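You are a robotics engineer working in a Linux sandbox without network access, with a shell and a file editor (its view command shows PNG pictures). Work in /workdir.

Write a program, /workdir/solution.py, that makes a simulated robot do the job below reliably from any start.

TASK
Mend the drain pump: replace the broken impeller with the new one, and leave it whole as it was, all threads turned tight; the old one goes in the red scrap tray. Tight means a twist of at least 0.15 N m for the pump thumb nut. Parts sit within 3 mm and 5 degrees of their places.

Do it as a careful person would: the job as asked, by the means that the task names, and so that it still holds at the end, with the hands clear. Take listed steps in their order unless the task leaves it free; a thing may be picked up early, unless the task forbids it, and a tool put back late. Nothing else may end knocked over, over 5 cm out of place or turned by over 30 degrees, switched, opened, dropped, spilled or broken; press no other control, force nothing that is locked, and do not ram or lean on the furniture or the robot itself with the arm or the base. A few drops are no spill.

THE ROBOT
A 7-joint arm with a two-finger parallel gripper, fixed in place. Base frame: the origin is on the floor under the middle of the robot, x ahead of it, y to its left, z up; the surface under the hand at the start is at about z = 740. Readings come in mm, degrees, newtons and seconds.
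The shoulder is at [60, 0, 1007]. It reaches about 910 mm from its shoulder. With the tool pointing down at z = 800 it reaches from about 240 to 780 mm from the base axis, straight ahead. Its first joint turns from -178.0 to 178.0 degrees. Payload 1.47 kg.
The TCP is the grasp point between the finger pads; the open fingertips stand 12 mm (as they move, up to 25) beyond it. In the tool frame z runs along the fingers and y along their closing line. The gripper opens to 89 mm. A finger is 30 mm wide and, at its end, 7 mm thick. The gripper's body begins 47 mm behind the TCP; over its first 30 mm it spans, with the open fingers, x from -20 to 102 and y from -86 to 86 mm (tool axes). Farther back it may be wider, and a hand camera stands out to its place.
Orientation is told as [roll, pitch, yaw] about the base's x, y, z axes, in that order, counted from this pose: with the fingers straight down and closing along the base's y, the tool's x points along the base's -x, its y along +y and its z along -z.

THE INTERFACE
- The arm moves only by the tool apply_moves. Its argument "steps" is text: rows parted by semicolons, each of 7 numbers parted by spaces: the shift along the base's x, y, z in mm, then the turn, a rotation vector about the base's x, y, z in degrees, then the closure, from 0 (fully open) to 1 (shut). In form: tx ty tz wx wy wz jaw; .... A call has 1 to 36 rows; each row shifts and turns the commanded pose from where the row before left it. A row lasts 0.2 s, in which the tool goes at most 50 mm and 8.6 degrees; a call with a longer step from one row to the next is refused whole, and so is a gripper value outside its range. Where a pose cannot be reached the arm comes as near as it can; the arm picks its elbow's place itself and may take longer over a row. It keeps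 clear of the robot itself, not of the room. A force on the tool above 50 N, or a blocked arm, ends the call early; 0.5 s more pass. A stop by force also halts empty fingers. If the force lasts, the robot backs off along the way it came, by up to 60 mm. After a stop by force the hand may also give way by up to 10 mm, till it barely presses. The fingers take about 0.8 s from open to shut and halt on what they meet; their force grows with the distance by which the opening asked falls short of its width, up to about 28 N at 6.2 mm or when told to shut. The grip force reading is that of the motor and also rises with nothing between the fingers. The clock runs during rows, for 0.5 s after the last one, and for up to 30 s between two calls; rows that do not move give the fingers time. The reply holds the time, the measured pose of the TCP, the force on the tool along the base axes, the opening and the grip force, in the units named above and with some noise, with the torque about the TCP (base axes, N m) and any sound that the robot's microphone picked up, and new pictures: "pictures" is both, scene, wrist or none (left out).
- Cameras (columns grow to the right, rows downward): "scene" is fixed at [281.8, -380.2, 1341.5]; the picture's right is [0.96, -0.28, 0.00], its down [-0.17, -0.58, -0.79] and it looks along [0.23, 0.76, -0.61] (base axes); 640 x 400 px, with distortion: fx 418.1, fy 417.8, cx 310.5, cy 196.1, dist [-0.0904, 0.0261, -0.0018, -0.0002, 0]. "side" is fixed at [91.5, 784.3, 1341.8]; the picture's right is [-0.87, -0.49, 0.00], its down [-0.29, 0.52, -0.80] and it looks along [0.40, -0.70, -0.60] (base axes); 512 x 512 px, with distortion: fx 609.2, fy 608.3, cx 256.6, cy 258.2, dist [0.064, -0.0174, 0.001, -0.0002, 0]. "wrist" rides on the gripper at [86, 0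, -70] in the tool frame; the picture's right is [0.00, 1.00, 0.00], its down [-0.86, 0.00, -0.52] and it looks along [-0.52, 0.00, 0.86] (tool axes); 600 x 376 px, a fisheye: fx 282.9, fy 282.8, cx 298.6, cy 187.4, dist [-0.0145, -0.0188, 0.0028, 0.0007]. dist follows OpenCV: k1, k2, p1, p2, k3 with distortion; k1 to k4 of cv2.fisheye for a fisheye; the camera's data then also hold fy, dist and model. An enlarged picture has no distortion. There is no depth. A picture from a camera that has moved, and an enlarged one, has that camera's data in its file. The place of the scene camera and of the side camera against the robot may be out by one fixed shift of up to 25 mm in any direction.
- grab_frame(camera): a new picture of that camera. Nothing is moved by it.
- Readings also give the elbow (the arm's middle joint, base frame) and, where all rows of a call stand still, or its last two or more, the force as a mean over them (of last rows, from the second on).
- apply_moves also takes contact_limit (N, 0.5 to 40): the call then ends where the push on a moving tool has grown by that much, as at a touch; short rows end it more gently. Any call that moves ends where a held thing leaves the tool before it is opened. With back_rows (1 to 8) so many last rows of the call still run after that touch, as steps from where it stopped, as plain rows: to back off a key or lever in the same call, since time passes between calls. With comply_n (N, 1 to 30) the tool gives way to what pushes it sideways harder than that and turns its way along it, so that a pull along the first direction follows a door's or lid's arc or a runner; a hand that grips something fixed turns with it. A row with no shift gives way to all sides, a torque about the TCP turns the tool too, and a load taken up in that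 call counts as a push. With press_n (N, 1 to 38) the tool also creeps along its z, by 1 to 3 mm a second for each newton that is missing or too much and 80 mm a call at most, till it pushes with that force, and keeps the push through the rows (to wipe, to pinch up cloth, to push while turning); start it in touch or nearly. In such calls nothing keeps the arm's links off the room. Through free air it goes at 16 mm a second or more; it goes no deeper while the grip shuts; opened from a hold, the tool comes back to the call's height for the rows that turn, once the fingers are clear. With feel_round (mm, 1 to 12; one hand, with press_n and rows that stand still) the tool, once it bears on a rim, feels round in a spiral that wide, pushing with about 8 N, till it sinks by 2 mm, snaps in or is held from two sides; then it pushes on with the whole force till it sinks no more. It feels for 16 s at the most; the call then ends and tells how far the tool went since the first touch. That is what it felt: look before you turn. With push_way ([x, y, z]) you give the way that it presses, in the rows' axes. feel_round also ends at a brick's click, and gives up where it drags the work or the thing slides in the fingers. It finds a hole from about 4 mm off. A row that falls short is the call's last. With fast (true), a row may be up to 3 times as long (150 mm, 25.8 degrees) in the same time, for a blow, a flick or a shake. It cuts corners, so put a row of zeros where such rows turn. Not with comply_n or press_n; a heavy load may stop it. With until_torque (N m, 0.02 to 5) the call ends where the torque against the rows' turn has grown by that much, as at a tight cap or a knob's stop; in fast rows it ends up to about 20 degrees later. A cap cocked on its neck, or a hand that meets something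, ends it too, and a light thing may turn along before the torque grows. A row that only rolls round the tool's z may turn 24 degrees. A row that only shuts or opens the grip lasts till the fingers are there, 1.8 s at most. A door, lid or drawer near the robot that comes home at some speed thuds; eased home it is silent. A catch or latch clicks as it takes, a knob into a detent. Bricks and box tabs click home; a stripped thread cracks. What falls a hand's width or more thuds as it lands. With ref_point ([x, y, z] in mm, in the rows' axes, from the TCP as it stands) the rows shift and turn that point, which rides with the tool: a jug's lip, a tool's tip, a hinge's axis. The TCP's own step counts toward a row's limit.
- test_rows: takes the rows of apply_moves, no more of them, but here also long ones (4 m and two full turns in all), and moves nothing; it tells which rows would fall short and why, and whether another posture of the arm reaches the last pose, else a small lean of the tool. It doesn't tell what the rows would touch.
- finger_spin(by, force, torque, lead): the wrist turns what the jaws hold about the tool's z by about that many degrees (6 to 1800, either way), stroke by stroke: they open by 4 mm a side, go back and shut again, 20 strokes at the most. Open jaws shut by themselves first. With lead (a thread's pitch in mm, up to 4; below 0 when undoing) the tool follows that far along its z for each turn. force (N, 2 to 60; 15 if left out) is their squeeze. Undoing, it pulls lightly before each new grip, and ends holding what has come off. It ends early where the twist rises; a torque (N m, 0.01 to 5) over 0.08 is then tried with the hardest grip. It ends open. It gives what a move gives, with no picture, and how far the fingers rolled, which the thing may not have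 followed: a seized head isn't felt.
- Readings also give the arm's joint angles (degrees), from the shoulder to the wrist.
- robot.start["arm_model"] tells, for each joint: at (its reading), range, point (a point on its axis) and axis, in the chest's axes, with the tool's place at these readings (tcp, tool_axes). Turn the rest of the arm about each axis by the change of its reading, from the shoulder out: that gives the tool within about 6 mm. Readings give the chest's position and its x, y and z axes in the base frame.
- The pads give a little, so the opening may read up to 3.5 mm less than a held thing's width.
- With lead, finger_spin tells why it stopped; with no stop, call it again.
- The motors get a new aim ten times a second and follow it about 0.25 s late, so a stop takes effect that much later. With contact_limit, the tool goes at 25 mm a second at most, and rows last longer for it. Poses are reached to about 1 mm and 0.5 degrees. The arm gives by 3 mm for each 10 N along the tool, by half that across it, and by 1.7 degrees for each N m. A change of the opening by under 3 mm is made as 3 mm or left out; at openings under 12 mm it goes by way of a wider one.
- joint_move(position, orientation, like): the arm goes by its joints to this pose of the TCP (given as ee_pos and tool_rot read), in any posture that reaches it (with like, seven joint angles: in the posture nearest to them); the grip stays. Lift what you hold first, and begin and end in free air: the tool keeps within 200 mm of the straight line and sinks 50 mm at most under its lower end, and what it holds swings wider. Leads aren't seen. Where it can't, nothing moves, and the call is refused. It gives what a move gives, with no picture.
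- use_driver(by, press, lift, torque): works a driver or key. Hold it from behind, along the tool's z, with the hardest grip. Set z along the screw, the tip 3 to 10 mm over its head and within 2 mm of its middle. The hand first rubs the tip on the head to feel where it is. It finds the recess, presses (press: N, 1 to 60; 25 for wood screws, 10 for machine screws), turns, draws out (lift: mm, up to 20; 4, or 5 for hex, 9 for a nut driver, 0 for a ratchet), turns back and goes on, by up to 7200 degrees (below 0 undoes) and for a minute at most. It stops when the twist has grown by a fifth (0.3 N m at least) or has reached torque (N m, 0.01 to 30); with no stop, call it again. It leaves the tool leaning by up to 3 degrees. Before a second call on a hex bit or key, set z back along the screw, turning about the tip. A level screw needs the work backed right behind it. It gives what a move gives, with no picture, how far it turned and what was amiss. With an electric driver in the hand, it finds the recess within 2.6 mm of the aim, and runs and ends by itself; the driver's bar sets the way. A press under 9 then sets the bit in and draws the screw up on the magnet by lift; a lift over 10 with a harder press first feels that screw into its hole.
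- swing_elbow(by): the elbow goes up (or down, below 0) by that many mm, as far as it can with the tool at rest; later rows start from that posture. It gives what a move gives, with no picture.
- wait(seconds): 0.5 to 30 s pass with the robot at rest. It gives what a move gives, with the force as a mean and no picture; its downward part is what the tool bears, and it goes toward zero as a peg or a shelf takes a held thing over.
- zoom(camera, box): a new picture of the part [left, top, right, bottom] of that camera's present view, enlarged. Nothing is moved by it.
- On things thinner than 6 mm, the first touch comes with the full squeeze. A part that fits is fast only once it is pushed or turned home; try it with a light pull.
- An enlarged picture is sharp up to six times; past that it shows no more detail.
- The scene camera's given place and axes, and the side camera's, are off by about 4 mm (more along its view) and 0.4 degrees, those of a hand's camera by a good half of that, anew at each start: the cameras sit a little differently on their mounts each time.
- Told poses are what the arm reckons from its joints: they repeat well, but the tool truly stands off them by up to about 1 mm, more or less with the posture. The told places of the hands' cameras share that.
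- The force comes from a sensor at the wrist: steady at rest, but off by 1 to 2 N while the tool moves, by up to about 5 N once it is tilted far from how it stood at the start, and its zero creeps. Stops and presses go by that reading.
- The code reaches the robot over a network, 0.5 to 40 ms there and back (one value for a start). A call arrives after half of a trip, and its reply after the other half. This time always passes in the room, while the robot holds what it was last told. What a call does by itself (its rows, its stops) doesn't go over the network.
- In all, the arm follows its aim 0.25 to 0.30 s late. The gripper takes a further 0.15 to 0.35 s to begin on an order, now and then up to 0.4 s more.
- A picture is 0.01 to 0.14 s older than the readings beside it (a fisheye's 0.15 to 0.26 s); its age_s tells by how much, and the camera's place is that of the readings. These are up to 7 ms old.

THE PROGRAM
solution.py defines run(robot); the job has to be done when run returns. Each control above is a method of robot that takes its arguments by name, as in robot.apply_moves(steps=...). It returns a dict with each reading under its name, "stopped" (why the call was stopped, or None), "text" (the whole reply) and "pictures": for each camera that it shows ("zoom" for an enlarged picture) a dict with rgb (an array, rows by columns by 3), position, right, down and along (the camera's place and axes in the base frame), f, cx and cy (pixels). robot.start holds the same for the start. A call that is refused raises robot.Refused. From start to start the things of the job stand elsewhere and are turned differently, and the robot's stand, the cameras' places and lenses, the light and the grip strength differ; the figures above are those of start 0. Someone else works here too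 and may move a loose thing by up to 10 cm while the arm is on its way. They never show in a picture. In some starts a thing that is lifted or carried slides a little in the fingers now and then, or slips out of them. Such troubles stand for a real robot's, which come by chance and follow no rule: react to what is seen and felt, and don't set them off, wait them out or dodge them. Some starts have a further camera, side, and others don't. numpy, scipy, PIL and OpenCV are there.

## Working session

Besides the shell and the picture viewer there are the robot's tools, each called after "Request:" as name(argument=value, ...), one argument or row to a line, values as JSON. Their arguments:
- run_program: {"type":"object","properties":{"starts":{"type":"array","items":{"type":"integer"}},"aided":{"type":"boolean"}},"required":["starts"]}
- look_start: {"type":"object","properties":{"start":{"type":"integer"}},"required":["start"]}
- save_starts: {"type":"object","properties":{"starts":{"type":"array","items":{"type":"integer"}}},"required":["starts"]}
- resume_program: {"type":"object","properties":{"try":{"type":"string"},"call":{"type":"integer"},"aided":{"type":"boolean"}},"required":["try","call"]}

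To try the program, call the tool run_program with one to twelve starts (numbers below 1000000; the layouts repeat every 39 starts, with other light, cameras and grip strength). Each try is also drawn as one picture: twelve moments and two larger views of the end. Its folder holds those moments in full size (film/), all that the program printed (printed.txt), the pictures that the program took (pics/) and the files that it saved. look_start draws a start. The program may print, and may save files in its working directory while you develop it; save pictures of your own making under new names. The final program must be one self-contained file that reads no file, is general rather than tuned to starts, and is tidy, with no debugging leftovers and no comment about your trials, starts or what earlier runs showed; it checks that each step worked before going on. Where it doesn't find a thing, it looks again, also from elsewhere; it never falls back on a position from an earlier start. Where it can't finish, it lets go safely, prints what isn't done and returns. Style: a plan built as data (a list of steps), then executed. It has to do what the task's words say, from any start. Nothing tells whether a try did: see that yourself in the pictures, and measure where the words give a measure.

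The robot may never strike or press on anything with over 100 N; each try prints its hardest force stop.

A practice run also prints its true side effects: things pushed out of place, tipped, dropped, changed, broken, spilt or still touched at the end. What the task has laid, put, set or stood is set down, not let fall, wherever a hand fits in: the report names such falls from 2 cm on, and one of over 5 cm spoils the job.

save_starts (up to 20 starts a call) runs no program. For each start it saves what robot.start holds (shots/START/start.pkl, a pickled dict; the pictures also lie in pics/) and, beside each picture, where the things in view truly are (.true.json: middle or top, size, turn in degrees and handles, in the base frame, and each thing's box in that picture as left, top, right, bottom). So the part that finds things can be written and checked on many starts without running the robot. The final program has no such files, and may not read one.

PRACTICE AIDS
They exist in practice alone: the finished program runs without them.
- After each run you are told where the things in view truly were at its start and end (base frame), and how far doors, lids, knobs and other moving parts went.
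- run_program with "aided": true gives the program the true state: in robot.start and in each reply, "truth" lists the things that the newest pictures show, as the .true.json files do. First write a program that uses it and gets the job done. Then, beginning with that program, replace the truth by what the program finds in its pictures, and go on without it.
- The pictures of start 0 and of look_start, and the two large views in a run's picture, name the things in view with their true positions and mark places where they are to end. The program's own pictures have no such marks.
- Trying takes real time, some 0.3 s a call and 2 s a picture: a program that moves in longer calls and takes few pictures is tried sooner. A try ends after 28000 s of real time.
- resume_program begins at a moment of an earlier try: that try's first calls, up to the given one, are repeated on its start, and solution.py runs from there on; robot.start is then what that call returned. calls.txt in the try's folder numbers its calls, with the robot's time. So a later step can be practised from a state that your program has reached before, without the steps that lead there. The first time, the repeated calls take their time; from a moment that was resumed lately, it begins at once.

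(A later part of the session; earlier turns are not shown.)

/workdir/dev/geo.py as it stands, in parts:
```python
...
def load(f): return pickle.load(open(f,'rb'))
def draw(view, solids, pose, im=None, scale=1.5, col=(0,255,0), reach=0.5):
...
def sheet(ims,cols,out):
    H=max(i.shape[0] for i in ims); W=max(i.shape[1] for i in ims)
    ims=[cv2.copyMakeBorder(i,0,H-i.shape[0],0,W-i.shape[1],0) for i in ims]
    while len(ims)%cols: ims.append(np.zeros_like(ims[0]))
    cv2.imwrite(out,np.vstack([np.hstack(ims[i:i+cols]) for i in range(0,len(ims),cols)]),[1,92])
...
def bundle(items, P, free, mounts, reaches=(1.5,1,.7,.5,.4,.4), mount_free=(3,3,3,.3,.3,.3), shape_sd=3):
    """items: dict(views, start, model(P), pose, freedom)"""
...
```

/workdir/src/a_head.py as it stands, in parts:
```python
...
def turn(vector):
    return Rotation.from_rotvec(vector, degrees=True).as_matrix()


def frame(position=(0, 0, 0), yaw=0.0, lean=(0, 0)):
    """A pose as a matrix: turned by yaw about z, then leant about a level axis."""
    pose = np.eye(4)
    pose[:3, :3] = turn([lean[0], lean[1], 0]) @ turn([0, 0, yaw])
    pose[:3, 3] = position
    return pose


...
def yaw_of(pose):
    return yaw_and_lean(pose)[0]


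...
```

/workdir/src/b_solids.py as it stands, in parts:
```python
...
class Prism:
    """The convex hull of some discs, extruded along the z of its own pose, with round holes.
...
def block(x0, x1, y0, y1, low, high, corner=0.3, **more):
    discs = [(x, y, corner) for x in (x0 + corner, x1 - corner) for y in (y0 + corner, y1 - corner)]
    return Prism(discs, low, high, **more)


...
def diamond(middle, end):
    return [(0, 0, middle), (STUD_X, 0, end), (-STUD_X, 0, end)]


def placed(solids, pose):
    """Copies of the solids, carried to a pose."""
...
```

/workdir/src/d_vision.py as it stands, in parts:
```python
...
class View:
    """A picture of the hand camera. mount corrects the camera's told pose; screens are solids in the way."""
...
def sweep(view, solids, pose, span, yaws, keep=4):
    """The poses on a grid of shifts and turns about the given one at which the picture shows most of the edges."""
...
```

View /workdir/view/a.jpg

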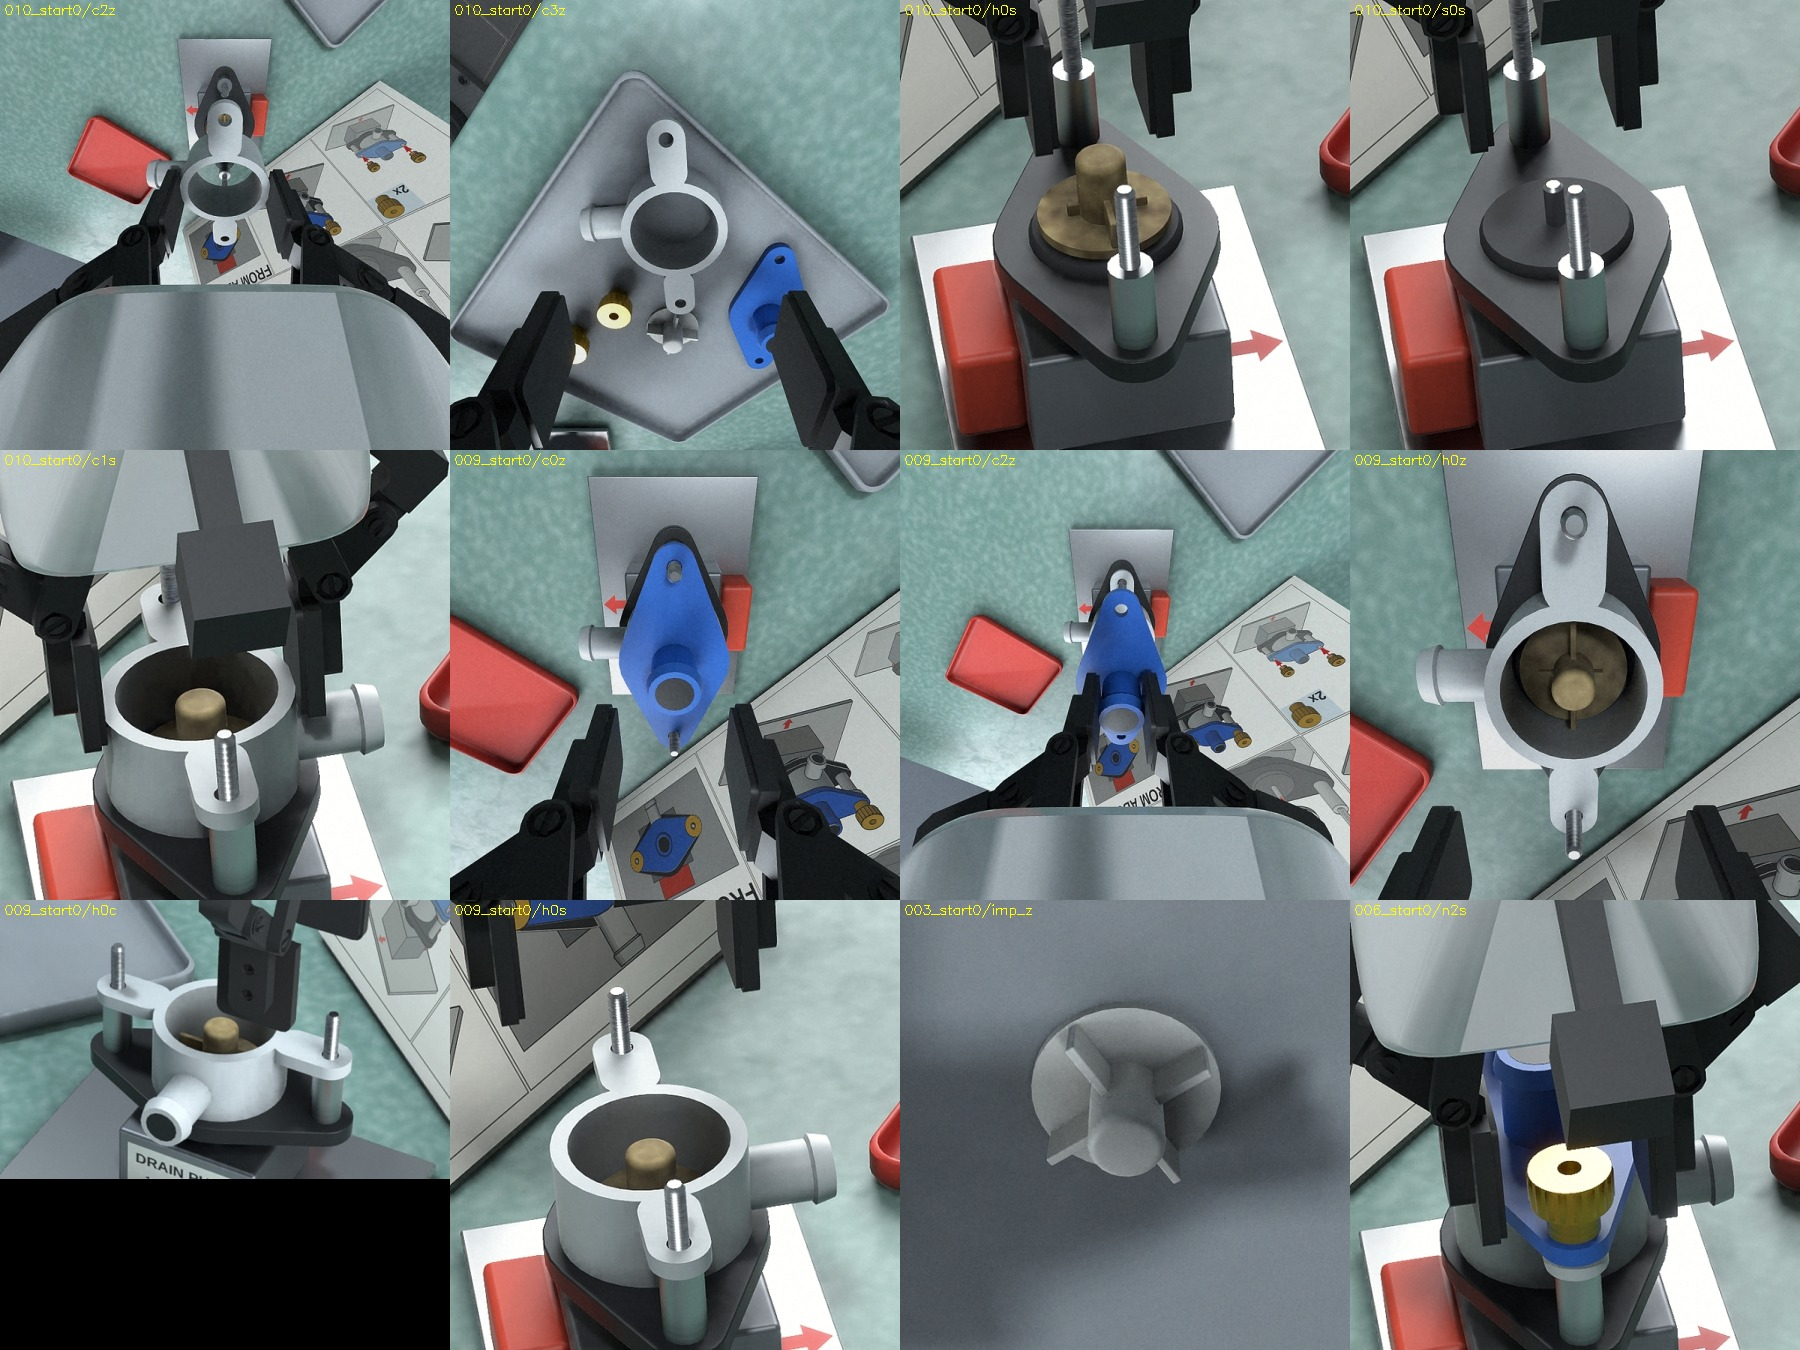

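```bash
cd /workdir; cat > dev/t2.py <<'E'
exec(open('dev/geo.py').read())
import json,time
M=np.array([-0.66,1.32,-2.79,0.09,0.13,0.08])
def motor(p):
    s=[block(-84.6,84.6,-54.5,54.5,0,6.3,spacing=4,edges='top')]
    s+=[Prism(diamond(p['fr'],p['fe']),p['fz0'],62,edges='top foot')]
    s+=[block(-p['mx'],p['mx'],-p['my'],p['my'],6,p['mz'],corner=2,edges='top',spacing=4),block(-p['rx'],p['rx'],p['my'],p['ry'],6,p['rz'],corner=3,edges='top',spacing=4)]
    s+=[rod(p['br'],62,p['bzz'],edges='top'),rod(3,67,p['shz'],spacing=1)]
    for x in(-50,50): s+=[rod(p['pr'],62,p['pz'],x=x,spacing=1),rod(3,89,p['stz'],x=x,spacing=1)]
    return s
OUT=np.eye(4); OUT[:3,:3]=turn([90,0,0])
def housing(p):
    o=frame([0,0,p['oz']])@OUT
    s=[rod(p['hr'],0,32,holes=[(0,0,p['hb'])],edges='top foot sides')]
    s+=[Prism([(k*50,0,p['er']),(k*p['ex'],0,p['er'])],p['ez'],32,holes=[(k*50,0,p['eh'])],edges='top foot',spacing=1.2) for k in(-1,1)]
    s+=[rod(p['orr'],27,p['o1'],pose=o,edges='sides'),rod(p['or2'],p['o1'],p['o2'],pose=o,edges='sides top')]
    return s
def cover(p):
    return [Prism(diamond(29.15,10.08),0,6,holes=[(50,0,p['ch']),(-50,0,p['ch'])],edges='top foot'), rod(11.95,6,34.1,holes=[(0,0,8.93)],edges='top'),rod(p['s1'],6,p['s1z'],edges='sides'),rod(p['s2'],p['s1z'],33,edges='')]
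def imp(p):
    s=[rod(p['dr'],0,p['dz'],edges='top foot'),rod(p['ur'],p['dz'],p['uz'],spacing=1.2)]
    s+=[block(6,p['vx'],-p['vt'],p['vt'],p['dz'],p['vz'],edges='top',spacing=1.2,pose=frame(yaw=a)) for a in(0,90,180,270)]
    return s
P=dict(fr=34.2,fe=12,fz0=54.5,mx=33,my=30,mz=48,rx=24,ry=50,rz=42,br=23,bzz=67,shz=79,pr=6,pz=89,stz=114.5,
 hr=29,hb=24,er=9,ex=35,ez=27,eh=3.5,oz=14,orr=10,or2=11,o1=48,o2=54,ch=3.5,s1=12,s2=13.2,s1z=27,dr=20,dz=3,ur=7.5,uz=22.5,vx=19,vt=1,vz=12)
V=lambda f:View(load(f'runs/{f}.pkl'),M)
pump=frame([522.74,232.42,740],-45.7)
def pumph(p): return motor(p)+placed(housing(p),frame([0,0,62]))
def pumpi(p): return motor(p)+placed(imp(p),frame([0,0,67]))
def pumpc(p): return pumph(p)+placed(cover(p),frame([0,0,94]))
def full(p): return pumpc(p)+[rod(11.53,108,121,x=x,holes=[(x,0,3.28)],edges='top',spacing=1.5) for x in(-50,50)]
F=(5,5,0,0,0,5)
items=[dict(views=[V('010_start0/s0z')],model=motor,pose=pump),dict(views=[V('010_start0/h0z')],model=pumpi,pose=pump),dict(views=[V('009_start0/h0z')],model=pumph,pose=pump),
 dict(views=[V('009_start0/c0z')],model=pumpc,pose=pump),
 dict(views=[V('010_start0/c3z')],model=housing,pose=frame([380,550,744],-46)),dict(views=[V('010_start0/c3z')],model=cover,pose=frame([489,540,744],-46)),
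 dict(views=[V('003_start0/imp_z')],model=imp,pose=frame([449,479,744],0)),dict(views=[V(f'015_start0/p{i}') for i in range(4)],model=full,pose=pump)]
for it in items:
    it.update(start=0,freedom=F); m=it['model'](P)
    c=sweep(it['views'][0],m,it['pose'],8,np.arange(-45,46,5) if it['model']==imp else np.arange(-9,10,3))
    rs=[fit(it['views'],m,q,F) for q in c]; r=max(rs,key=lambda r:r.score); it['pose']=r.pose; print(it['model'].__name__,np.round(r.pose[:3,3],1),round(yaw_of(r.pose),1),[round(r.score,2) for r in rs])
mounts={0:M}
for k in range(2): bundle(items,P,list(P),mounts,reaches=(3,2,1.5,1,.7,.5) if k==0 else (1,.7,.5,.4),mount_free=(0,)*6)
ims=[draw(v,it['model'](P),it['pose'],scale=1) for it in items for v in it['views']]
sheet(ims[:9],3,'view/a.jpg')
E
time python3 dev/t2.py
```

```text
motor [521.  232.1 740. ] -45.8 [0.79, 0.55, 0.52, 0.53]
pumpi [522.1 231.7 740. ] -45.6 [0.78, 0.45, 0.44, 0.43]
pumph [522.2 231.8 740. ] -45.5 [0.82, 0.41, 0.36, 0.41]
pumpc [522.8 230.8 740. ] -45.7 [0.79, 0.28, 0.27, 0.29]
housing [379.  549.9 744. ] -40.8 [0.87, 0.3, 0.54, 0.32]
cover [488.6 539.4 744. ] -45.5 [0.79, 0.26, 0.27, 0.23]
imp [448.1 478.4 744. ] 35.7 [0.83, 0.8, 0.51, 0.44]
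full [522.7 232.4 740. ] -45.7 [0.82, 0.38, 0.36, 0.26]
{'fr': 34.04, 'fe': 12.02, 'fz0': 54.71, 'mx': 32.96, 'my': 30.2, 'mz': 45.38, 'rx': 23.04, 'ry': 51.33, 'rz': 40.48, 'br': 21.91, 'bzz': 66.14, 'shz': 78.93, 'pr': 6.47, 'pz': 88.05, 'stz': 114.0, 'hr': 29.15, 'hb': 23.96, 'er': 9.11, 'ex': 34.17, 'ez': 31.87, 'eh': 3.43, 'oz': 12.55, 'orr': 9.52, 'or2': 9.81, 'o1': 48.0, 'o2': 53.95, 'ch': 3.45, 's1': 12.0, 's2': 13.2, 's1z': 27.0, 'dr': 20.02, 'dz': 3.52, 'ur': 7.5, 'uz': 22.15, 'vx': 19.43, 'vt': 0.95, 'vz': 13.28}
{'fr': 34.04, 'fe': 12.02, 'fz0': 54.61, 'mx': 32.94, 'my': 30.22, 'mz': 45.15, 'rx': 23.06, 'ry': 51.33, 'rz': 40.41, 'br': 21.91, 'bzz': 66.1, 'shz': 78.95, 'pr': 6.47, 'pz': 88.04, 'stz': 114.0, 'hr': 29.15, 'hb': 23.96, 'er': 9.11, 'ex': 34.13, 'ez': 31.96, 'eh': 3.43, 'oz': 12.53, 'orr': 9.52, 'or2': 9.77, 'o1': 48.0, 'o2': 53.96, 'ch': 3.44, 's1': 12.0, 's2': 13.2, 's1z': 27.0, 'dr': 20.02, 'dz': 3.57, 'ur': 7.52, 'uz': 22.14, 'vx': 19.4, 'vt': 0.95, 'vz': 13.37}
real	0m18.453s
user	0m26.156s
sys	0m0.760s
```

View /workdir/view/a.jpg

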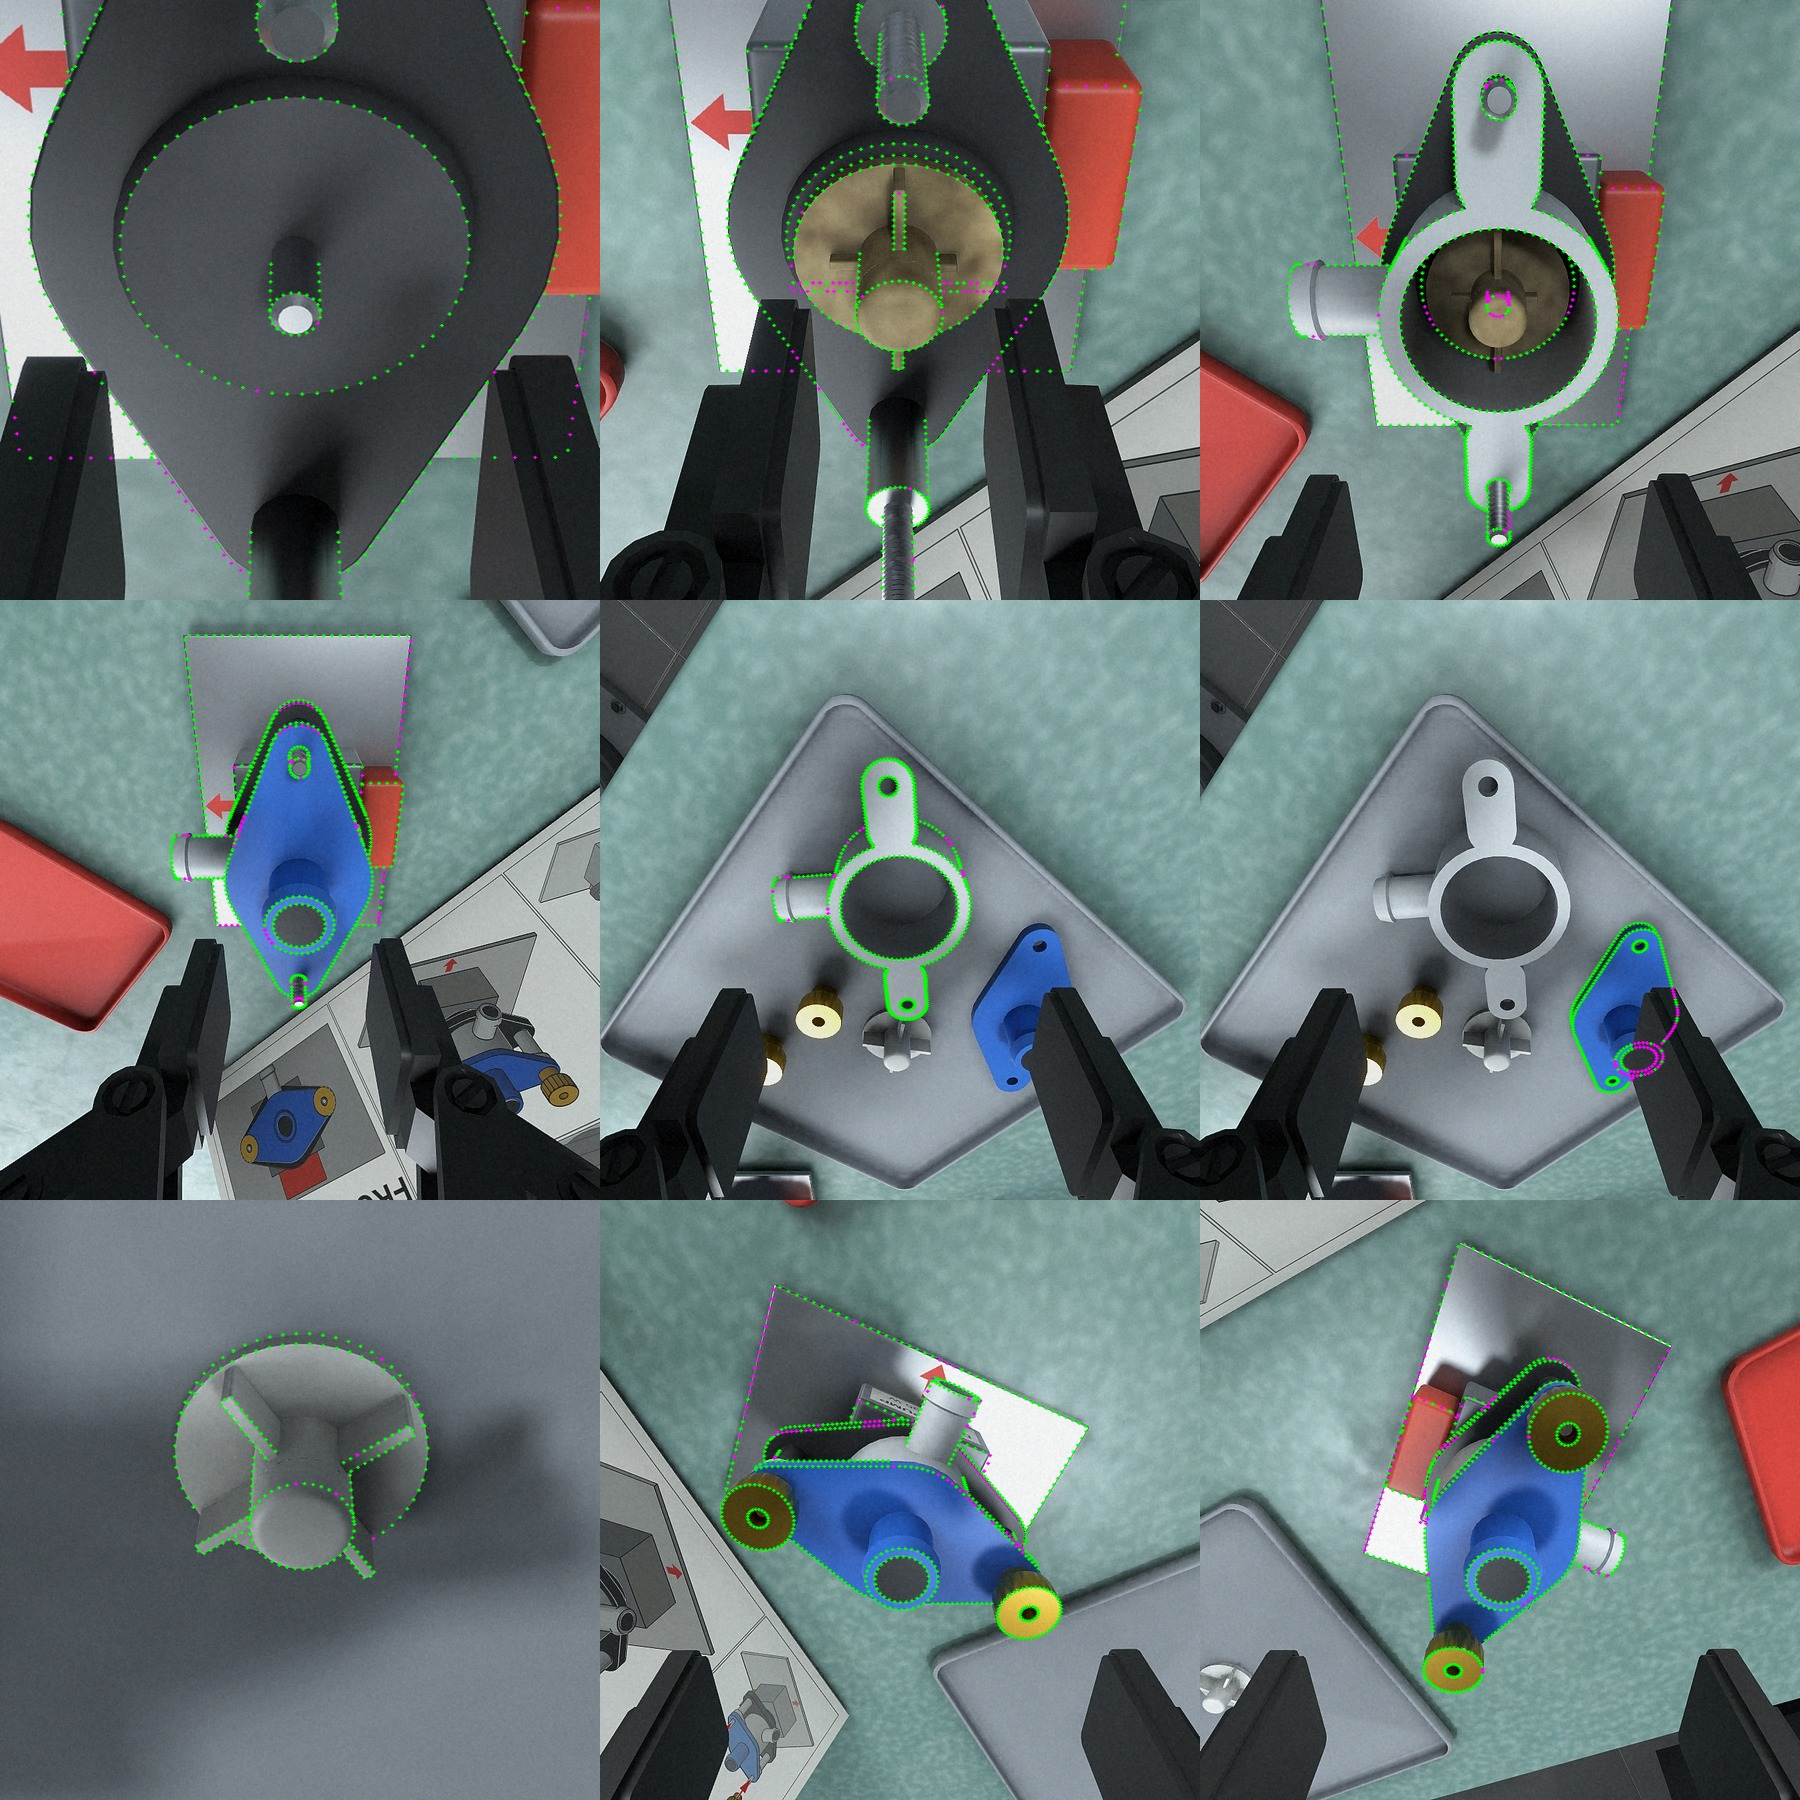

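```bash
cd /workdir; sed -n '/^def run/,$p' runs/013_start0/solution.py; cut -c1-200 runs/013_start0/printed.txt | head -40; echo; sed -n '/^def run/,$p' runs/009_start0/solution.py | head -50;  cut -c1-170 runs/009_start0/printed.txt | head -40
```

```text
def run(robot):
    a = Arm(robot); a.jaw = 1
    off = np.zeros(3)
    for k in range(24):
        F = np.array(a.last['contact_force'])
        d = [0.12*F[0] - 0.0, 0.12*F[1], -1.0]
        off += d
        r = rows(a, [d+[0,0,0,1]]); brief(r)
        tr(robot.grab_frame(camera='side'), 'motor new')
        if r['contact_force'][2] > 38 or r['ee_pos'][2] < 846: break
    print(off)
    rows(a, [list(-off/4)+[0,0,0,1]]*4)
    for k in range(5):
        r = rows(a, [[0,0,1,0,0,0,1]]); brief(r)
    tr(robot.grab_frame(camera='side'), 'motor new')
rows t 456.9 p [522.6, 232.1, 847.6] r [0.0, 0.1, -45.8] F [-1.4, 0.3, 5.6] T [-0.02, 0.09, 0.0] op 14.9 28.2 stop None
   TRUE [('p motor', [523.0, 232.0, 797.0], -45.0, 0), ('mpeller', [523.0, 232.0, 820.0], 141.0, 0)]
rows t 457.8 p [522.5, 232.1, 847.6] r [0.1, 0.0, -45.9] F [-0.4, 0.1, 6.6] T [-0.04, 0.08, 0.0] op 14.9 27.9 stop None
   TRUE [('p motor', [523.0, 232.0, 797.0], -45.0, 0), ('mpeller', [523.0, 232.0, 820.0], 141.0, 0)]
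rows t 458.7 p [522.5, 232.1, 847.6] r [0.1, 0.0, -45.9] F [-1.0, -0.4, 8.5] T [-0.04, 0.12, 0.0] op 14.9 28.1 stop None
   TRUE [('p motor', [523.0, 232.0, 797.0], -45.0, 0), ('mpeller', [523.0, 232.0, 820.0], 141.0, 0)]
rows t 459.5 p [522.5, 232.1, 847.6] r [0.1, -0.1, -45.9] F [-1.8, -0.8, 10.4] T [-0.07, 0.14, 0.0] op 14.9 27.8 stop None
   TRUE [('p motor', [523.0, 232.0, 797.0], -45.0, 0), ('mpeller', [523.0, 232.0, 820.0], 141.0, 0)]
rows t 460.4 p [522.5, 232.1, 847.5] r [0.1, -0.1, -45.9] F [-2.7, -1.3, 12.3] T [-0.08, 0.17, 0.0] op 14.9 27.9 stop None
   TRUE [('p motor', [523.0, 232.0, 797.0], -45.0, 0), ('mpeller', [523.0, 232.0, 820.0], 141.0, 0)]
rows t 461.2 p [522.5, 232.2, 847.5] r [0.0, -0.1, -45.9] F [-3.5, -1.7, 14.1] T [-0.1, 0.2, 0.01] op 14.9 27.7 stop None
   TRUE [('p motor', [523.0, 232.0, 797.0], -45.0, 0), ('mpeller', [523.0, 232.0, 820.0], 141.0, 0)]
rows t 462.1 p [522.5, 232.2, 847.5] r [0.0, -0.1, -45.9] F [-4.5, -2.2, 16.1] T [-0.12, 0.21, 0.01] op 14.9 28.8 stop None
   TRUE [('p motor', [523.0, 232.0, 797.0], -45.0, 0), ('mpeller', [523.0, 232.0, 820.0], 141.0, 0)]
rows t 462.9 p [522.4, 232.1, 847.5] r [0.2, -0.2, -45.9] F [-2.6, -0.9, 16.2] T [-0.13, 0.17, 0.0] op 14.9 27.8 stop None
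   TRUE [('p motor', [523.0, 232.0, 797.0], -45.0, 0), ('mpeller', [523.0, 232.0, 820.0], 141.0, 0)]
rows t 463.8 p [522.4, 232.2, 847.5] r [0.2, -0.2, -45.9] F [-3.4, -1.5, 18.3] T [-0.12, 0.2, 0.0] op 14.9 28.5 stop None
   TRUE [('p motor', [523.0, 232.0, 797.0], -45.0, 0), ('mpeller', [523.0, 232.0, 820.0], 141.0, 0)]
rows t 464.6 p [522.4, 232.2, 847.5] r [0.2, -0.2, -45.9] F [-4.1, -1.9, 20.0] T [-0.14, 0.22, 0.0] op 14.9 27.5 stop None
   TRUE [('p motor', [523.0, 232.0, 797.0], -45.0, 0), ('mpeller', [523.0, 232.0, 820.0], 141.0, 0)]
rows t 465.5 p [522.2, 232.1, 847.5] r [0.5, -0.3, -45.9] F [-1.6, -0.6, 18.9] T [-0.11, 0.16, 0.01] op 14.9 27.6 stop None
   TRUE [('p motor', [523.0, 232.0, 797.0], -45.0, 0), ('mpeller', [523.0, 232.0, 820.0], 141.0, 0)]
rows t 466.3 p [522.3, 232.2, 847.4] r [0.5, -0.3, -45.9] F [-3.4, -1.4, 22.3] T [-0.14, 0.18, 0.0] op 14.9 28.3 stop None
   TRUE [('p motor', [523.0, 232.0, 797.0], -45.0, 0), ('mpeller', [523.0, 232.0, 820.0], 141.0, 0)]
rows t 467.2 p [522.3, 232.2, 847.4] r [0.5, -0.3, -45.9] F [-3.3, -1.5, 22.3] T [-0.13, 0.18, 0.0] op 14.9 27.7 stop None
   TRUE [('p motor', [523.0, 232.0, 797.0], -45.0, 0), ('mpeller', [523.0, 232.0, 820.0], 141.0, 0)]
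rows t 468.0 p [522.3, 232.2, 847.4] r [0.5, -0.3, -45.9] F [-4.1, -2.1, 24.3] T [-0.13, 0.2, 0.0] op 14.9 28.0 stop None
   TRUE [('p motor', [523.0, 232.0, 797.0], -45.0, 0), ('mpeller', [523.0, 232.0, 820.0], 141.0, 0)]
rows t 468.9 p [522.1, 232.1, 847.4] r [0.8, -0.4, -45.9] F [-2.5, -1.2, 24.9] T [-0.09, 0.15, -0.01] op 14.9 27.5 stop None
   TRUE [('p motor', [523.0, 232.0, 797.0], -45.0, 0), ('mpeller', [523.0, 232.0, 820.0], 141.0, 0)]
rows t 469.7 p [522.1, 232.1, 847.3] r [0.8, -0.4, -45.9] F [-3.3, -1.5, 26.7] T [-0.13, 0.16, -0.01] op 14.9 27.5 stop None
   TRUE [('p motor', [523.0, 232.0, 797.0], -45.0, 0), ('mpeller', [523.0, 232.0, 820.0], 141.0, 0)]
rows t 470.6 p [522.1, 232.2, 847.3] r [0.8, -0.5, -45.9] F [-4.1, -1.9, 28.6] T [-0.14, 0.18, -0.01] op 14.9 27.8 stop None
   TRUE [('p motor', [523.0, 232.0, 797.0], -45.0, 0), ('mpeller', [523.0, 232.0, 820.0], 141.0, 0)]
rows t 471.4 p [522.0, 232.0, 847.2] r [1.1, -0.5, -45.9] F [-2.3, -1.0, 29.3] T [-0.09, 0.08, 0.0] op 14.9 27.4 stop None
   TRUE [('p motor', [523.0, 232.0, 797.0], -45.0, 0), ('mpeller', [523.0, 232.0, 820.0], 141.0, 0)]
rows t 472.3 p [522.0, 232.1, 846.5] r [1.0, -0.5, -45.9] F [-2.8, -1.3, 29.7] T [-0.1, 0.12, 0.0] op 14.9 27.7 stop None
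    ['heard: snap']
   TRUE [('p motor', [523.0, 232.0, 797.0], -45.0, 0), ('mpeller', [523.0, 232.0, 819.0], 141.0, 0)]
rows t 473.1 p [522.0, 232.1, 846.5] r [1.0, -0.6, -45.9] F [-3.1, -1.4, 31.2] T [-0.13, 0.12, 0.0] op 14.9 27.9 stop None

def run(robot):
    a = Arm(robot); a.jaw = 1
    a.go(jaw=.64)
    a.go([558, 196.5, 876])
    roll(a, -270, .64)
    a.go(jaw=1)
    for k in range(8):
        roll(a, 90, 1); a.go(a.p+[0,0,.25])
        r = rows(a, [[0,0,1,0,0,0,1]]*2+[[0,0,0,0,0,0,1]]*2, 'pull'); a.p = a.p+[0,0,2]
        tr(robot.grab_frame(camera='side'), 'nut')
        if r['mean force'][2] > -.6: break
        a.go(a.p-[0,0,2])
        if k%3==2:
            a.go(jaw=.64); roll(a, -270, .64); a.go(jaw=1)
    a.go(a.p+[0,0,15], step=3, contact_limit=8)
    a.go([558,196.5,920])
    y = a.last['tool_rot'][2]
    y = y if y < 10 else y - 360
    roll(a, -46 - y, 1)
    a.go([400, 470, 920])
    a.go([400, 470, 785])
    a.go([400, 470, 760], step=2, contact_limit=3)
    a.go(jaw=.55, hold=1)
    a.go([400, 470, 920])
    a.go([523, 232.3, 920], [0,0,-45.3])
    p = a.shot('c0'); a.zoom('c0z', 'wrist', box_at(p, [523, 232, 850], 100))
    a.go([523, 232.3, 872], step=10, hold=1)
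    a.go(jaw=1, hold=1)
    p = a.shot('c1'); a.zoom('c1z', 'wrist', box_at(p, [523, 232, 850], 130))
    for k in range(6):
        a.go(a.p+[0,0,4], step=2, contact_limit=15)
    a.go(a.p+[0,0,30])
    p = a.shot('c2'); a.zoom('c2z', 'wrist', box_at(p, [523, 232, 870], 130))
    a.go([490, 540, 930])
    a.go([490, 540, 795])
    a.go([490, 540, 760], step=2, contact_limit=3)
    a.go(jaw=.3, hold=1)
    a.go([490, 540, 920])
    a.go([523, 232, 920])
    a.go([545, 209, 890])
    p = a.shot('h0'); a.zoom('h0z', 'wrist', box_at(p, [523, 232, 825], 80))
    a.zoom('h0s', 'side', [150, 205, 240, 300])
    a.zoom('h0c', 'scene', [300, 170, 370, 230])
    print(robot.grab_frame(camera='wrist')['truth'])
go t 292.4 p [558.6, 196.3, 878.3] r [-0.1, -0.1, 3.9] F [0.0, 0.2, 0.5] T [-0.02, 0.0, 0.0] op 32.4 0.1 stop None
go t 293.2 p [557.4, 196.5, 877.0] r [-0.1, -0.1, 3.9] F [0.1, 0.2, 0.4] T [-0.03, 0.02, -0.01] op 32.4 0.1 stop None
roll t 296.2 p [558.0, 197.2, 877.0] r [0.0, 0.1, 93.8] F [-0.2, 0.3, 0.1] T [-0.03, -0.01, 0.01] op 32.4 0.0 stop None
go t 297.6 p [557.7, 196.2, 876.9] r [0.0, 0.2, 93.8] F [1.4, 0.0, 0.3] T [-0.02, 0.0, 0.0] op 23.2 28.8 stop None
roll t 299.2 p [557.7, 196.1, 877.2] r [0.0, 0.1, -176.0] F [-2.2, -2.3, 2.5] T [-0.02, 0.01, -0.02] op 23.2 28.0 stop None
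go t 300.0 p [557.7, 196.1, 877.2] r [0.0, 0.1, -175.9] F [-1.4, -2.1, 1.0] T [-0.01, -0.02, 0.0] op 23.2 27.3 stop None
pull t 301.4 p [557.7, 196.1, 877.2] r [0.0, 0.1, -176.0] F [-0.2, -2.4, -3.5] T [0.0, -0.07, 0.02] op 23.2 27.7 stop None
   TRUE [('umb nut', [401.0, 420.0, 754.0], 12.0, 0), ('umb nut', [558.0, 197.0, 855.0], -133.0, 0)]
go t 302.3 p [557.7, 196.1, 877.2] r [0.0, 0.1, -176.1] F [-1.8, -2.9, 0.3] T [-0.04, -0.01, 0.01] op 23.2 28.3 stop None
roll t 303.7 p [557.8, 196.0, 877.4] r [-0.1, 0.0, -86.1] F [-2.3, -3.4, 1.3] T [-0.05, 0.06, -0.01] op 23.2 28.2 stop None
go t 304.5 p [557.8, 196.0, 877.4] r [-0.1, 0.0, -86.0] F [-2.3, -3.4, 1.3] T [-0.04, 0.05, 0.01] op 23.2 27.2 stop None
pull t 305.9 p [557.8, 196.0, 877.4] r [-0.1, 0.0, -86.0] F [-0.7, -2.7, -2.2] T [-0.05, -0.02, 0.01] op 23.2 27.8 stop None
   TRUE [('umb nut', [401.0, 420.0, 754.0], 12.0, 0), ('umb nut', [558.0, 197.0, 855.0], -43.0, 0)]
go t 306.7 p [557.8, 196.0, 877.4] r [-0.1, 0.0, -86.0] F [-1.6, -3.0, 0.3] T [-0.06, 0.01, 0.02] op 23.2 27.5 stop None
roll t 308.1 p [558.0, 196.1, 878.0] r [-0.1, 0.0, 4.0] F [-1.6, -2.3, 0.9] T [-0.03, 0.08, -0.03] op 23.2 28.0 stop None
go t 308.9 p [558.0, 196.1, 877.9] r [-0.1, 0.0, 4.0] F [-1.7, -2.3, 0.9] T [-0.02, 0.07, -0.03] op 23.2 27.6 stop None
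pull t 310.4 p [558.0, 196.1, 878.0] r [-0.1, 0.0, 4.0] F [0.1, -0.6, -2.6] T [0.01, -0.01, -0.01] op 23.2 28.2 stop None
   TRUE [('umb nut', [401.0, 420.0, 754.0], 12.0, 0), ('umb nut', [558.0, 197.0, 856.0], 47.0, 0)]
go t 311.2 p [558.0, 196.1, 877.9] r [-0.1, 0.1, 4.0] F [-0.6, -0.6, 0.4] T [-0.02, 0.05, -0.02] op 23.2 28.1 stop None
go t 312.4 p [558.1, 196.2, 878.1] r [-0.1, 0.0, 4.0] F [0.0, 0.1, 0.3] T [-0.02, 0.0, -0.01] op 32.4 0.0 stop None
roll t 315.4 p [557.8, 196.1, 877.2] r [0.0, -0.3, 93.8] F [0.0, 0.1, 0.3] T [0.0, 0.0, 0.01] op 32.4 0.0 stop None
go t 316.6 p [558.0, 196.3, 877.3] r [-0.1, -0.3, 93.9] F [1.1, 0.3, 0.5] T [-0.03, -0.04, 0.0] op 23.2 28.0 stop None
roll t 318.0 p [557.8, 196.0, 877.6] r [0.0, -0.4, -175.9] F [-1.3, -2.6, 1.4] T [0.01, 0.01, -0.03] op 23.2 27.8 stop None
go t 318.8 p [557.8, 196.1, 877.6] r [0.0, -0.4, -175.8] F [-1.3, -2.7, 1.5] T [0.02, 0.01, -0.01] op 23.2 27.5 stop None
pull t 320.2 p [557.8, 196.1, 877.6] r [0.0, -0.4, -176.1] F [0.1, -2.5, -3.2] T [0.01, -0.03, 0.02] op 23.2 27.9 stop None
   TRUE [('umb nut', [401.0, 420.0, 754.0], 12.0, 0), ('umb nut', [558.0, 196.0, 856.0], 137.0, 0)]
go t 321.1 p [557.8, 196.1, 877.6] r [0.0, -0.4, -176.1] F [-1.5, -3.1, 0.4] T [0.0, 0.03, 0.01] op 23.2 27.9 stop None
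roll t 322.4 p [558.0, 195.6, 877.7] r [-0.2, -0.4, -86.0] F [-1.6, -2.5, 0.4] T [-0.06, 0.01, -0.03] op 23.2 27.6 stop None
go t 323.2 p [558.0, 195.6, 877.7] r [-0.2, -0.4, -85.9] F [-1.7, -2.8, 0.4] T [-0.04, 0.0, -0.01] op 23.2 28.1 stop None
pull t 324.6 p [558.0, 195.6, 877.7] r [-0.2, -0.4, -86.0] F [-0.4, -2.3, -3.1] T [-0.03, -0.08, 0.0] op 23.2 27.7 stop None
   TRUE [('umb nut', [401.0, 420.0, 754.0], 12.0, 0), ('umb nut', [558.0, 196.0, 856.0], -133.0, 0)]
go t 325.5 p [558.0, 195.6, 877.7] r [-0.2, -0.4, -86.0] F [-2.1, -3.1, 0.4] T [-0.04, -0.03, 0.0] op 23.2 28.0 stop None
roll t 326.9 p [558.0, 196.5, 878.3] r [-0.2, -0.3, 4.2] F [0.4, -2.6, 0.5] T [-0.08, -0.02, 0.0] op 23.2 27.8 stop None
go t 327.7 p [558.0, 196.5, 878.3] r [-0.2, -0.3, 4.2] F [0.3, -2.5, 0.5] T [-0.08, -0.03, 0.0] op 23.2 27.8 stop None
pull t 329.1 p [558.3, 196.3, 879.9] r [-0.2, -0.3, 3.9] F [0.0, -0.7, -0.1] T [-0.04, 0.01, 0.0] op 23.2 28.0 stop None
   TRUE [('umb nut', [401.0, 420.0, 754.0], 12.0, 0), ('umb nut', [558.0, 197.0, 858.0], -43.0, 0)]
go t 330.7 p [557.5, 196.7, 895.2] r [-0.1, -0.3, 3.9] F [-0.1, 0.0, -0.1] T [0.0, -0.02, -0.01] op 23.2 28.0 stop None
go t 331.5 p [557.4, 196.4, 919.6] r [-0.1, -0.2, 3.9] F [-0.2, 0.0, -0.2] T [0.01, 0.0, 0.01] op 23.2 27.6 stop None
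roll t 332.8 p [557.7, 196.6, 920.4] r [-0.2, 0.0, -45.7] F [0.1, 0.3, 0.0] T [-0.04, 0.02, 0.01] op 23.2 27.9 stop None
go t 335.0 p [399.7, 469.7, 919.9] r [-0.2, -0.1, -45.9] F [0.3, -0.2, -0.2] T [0.02, 0.05, 0.01] op 23.2 28.3 stop None
```

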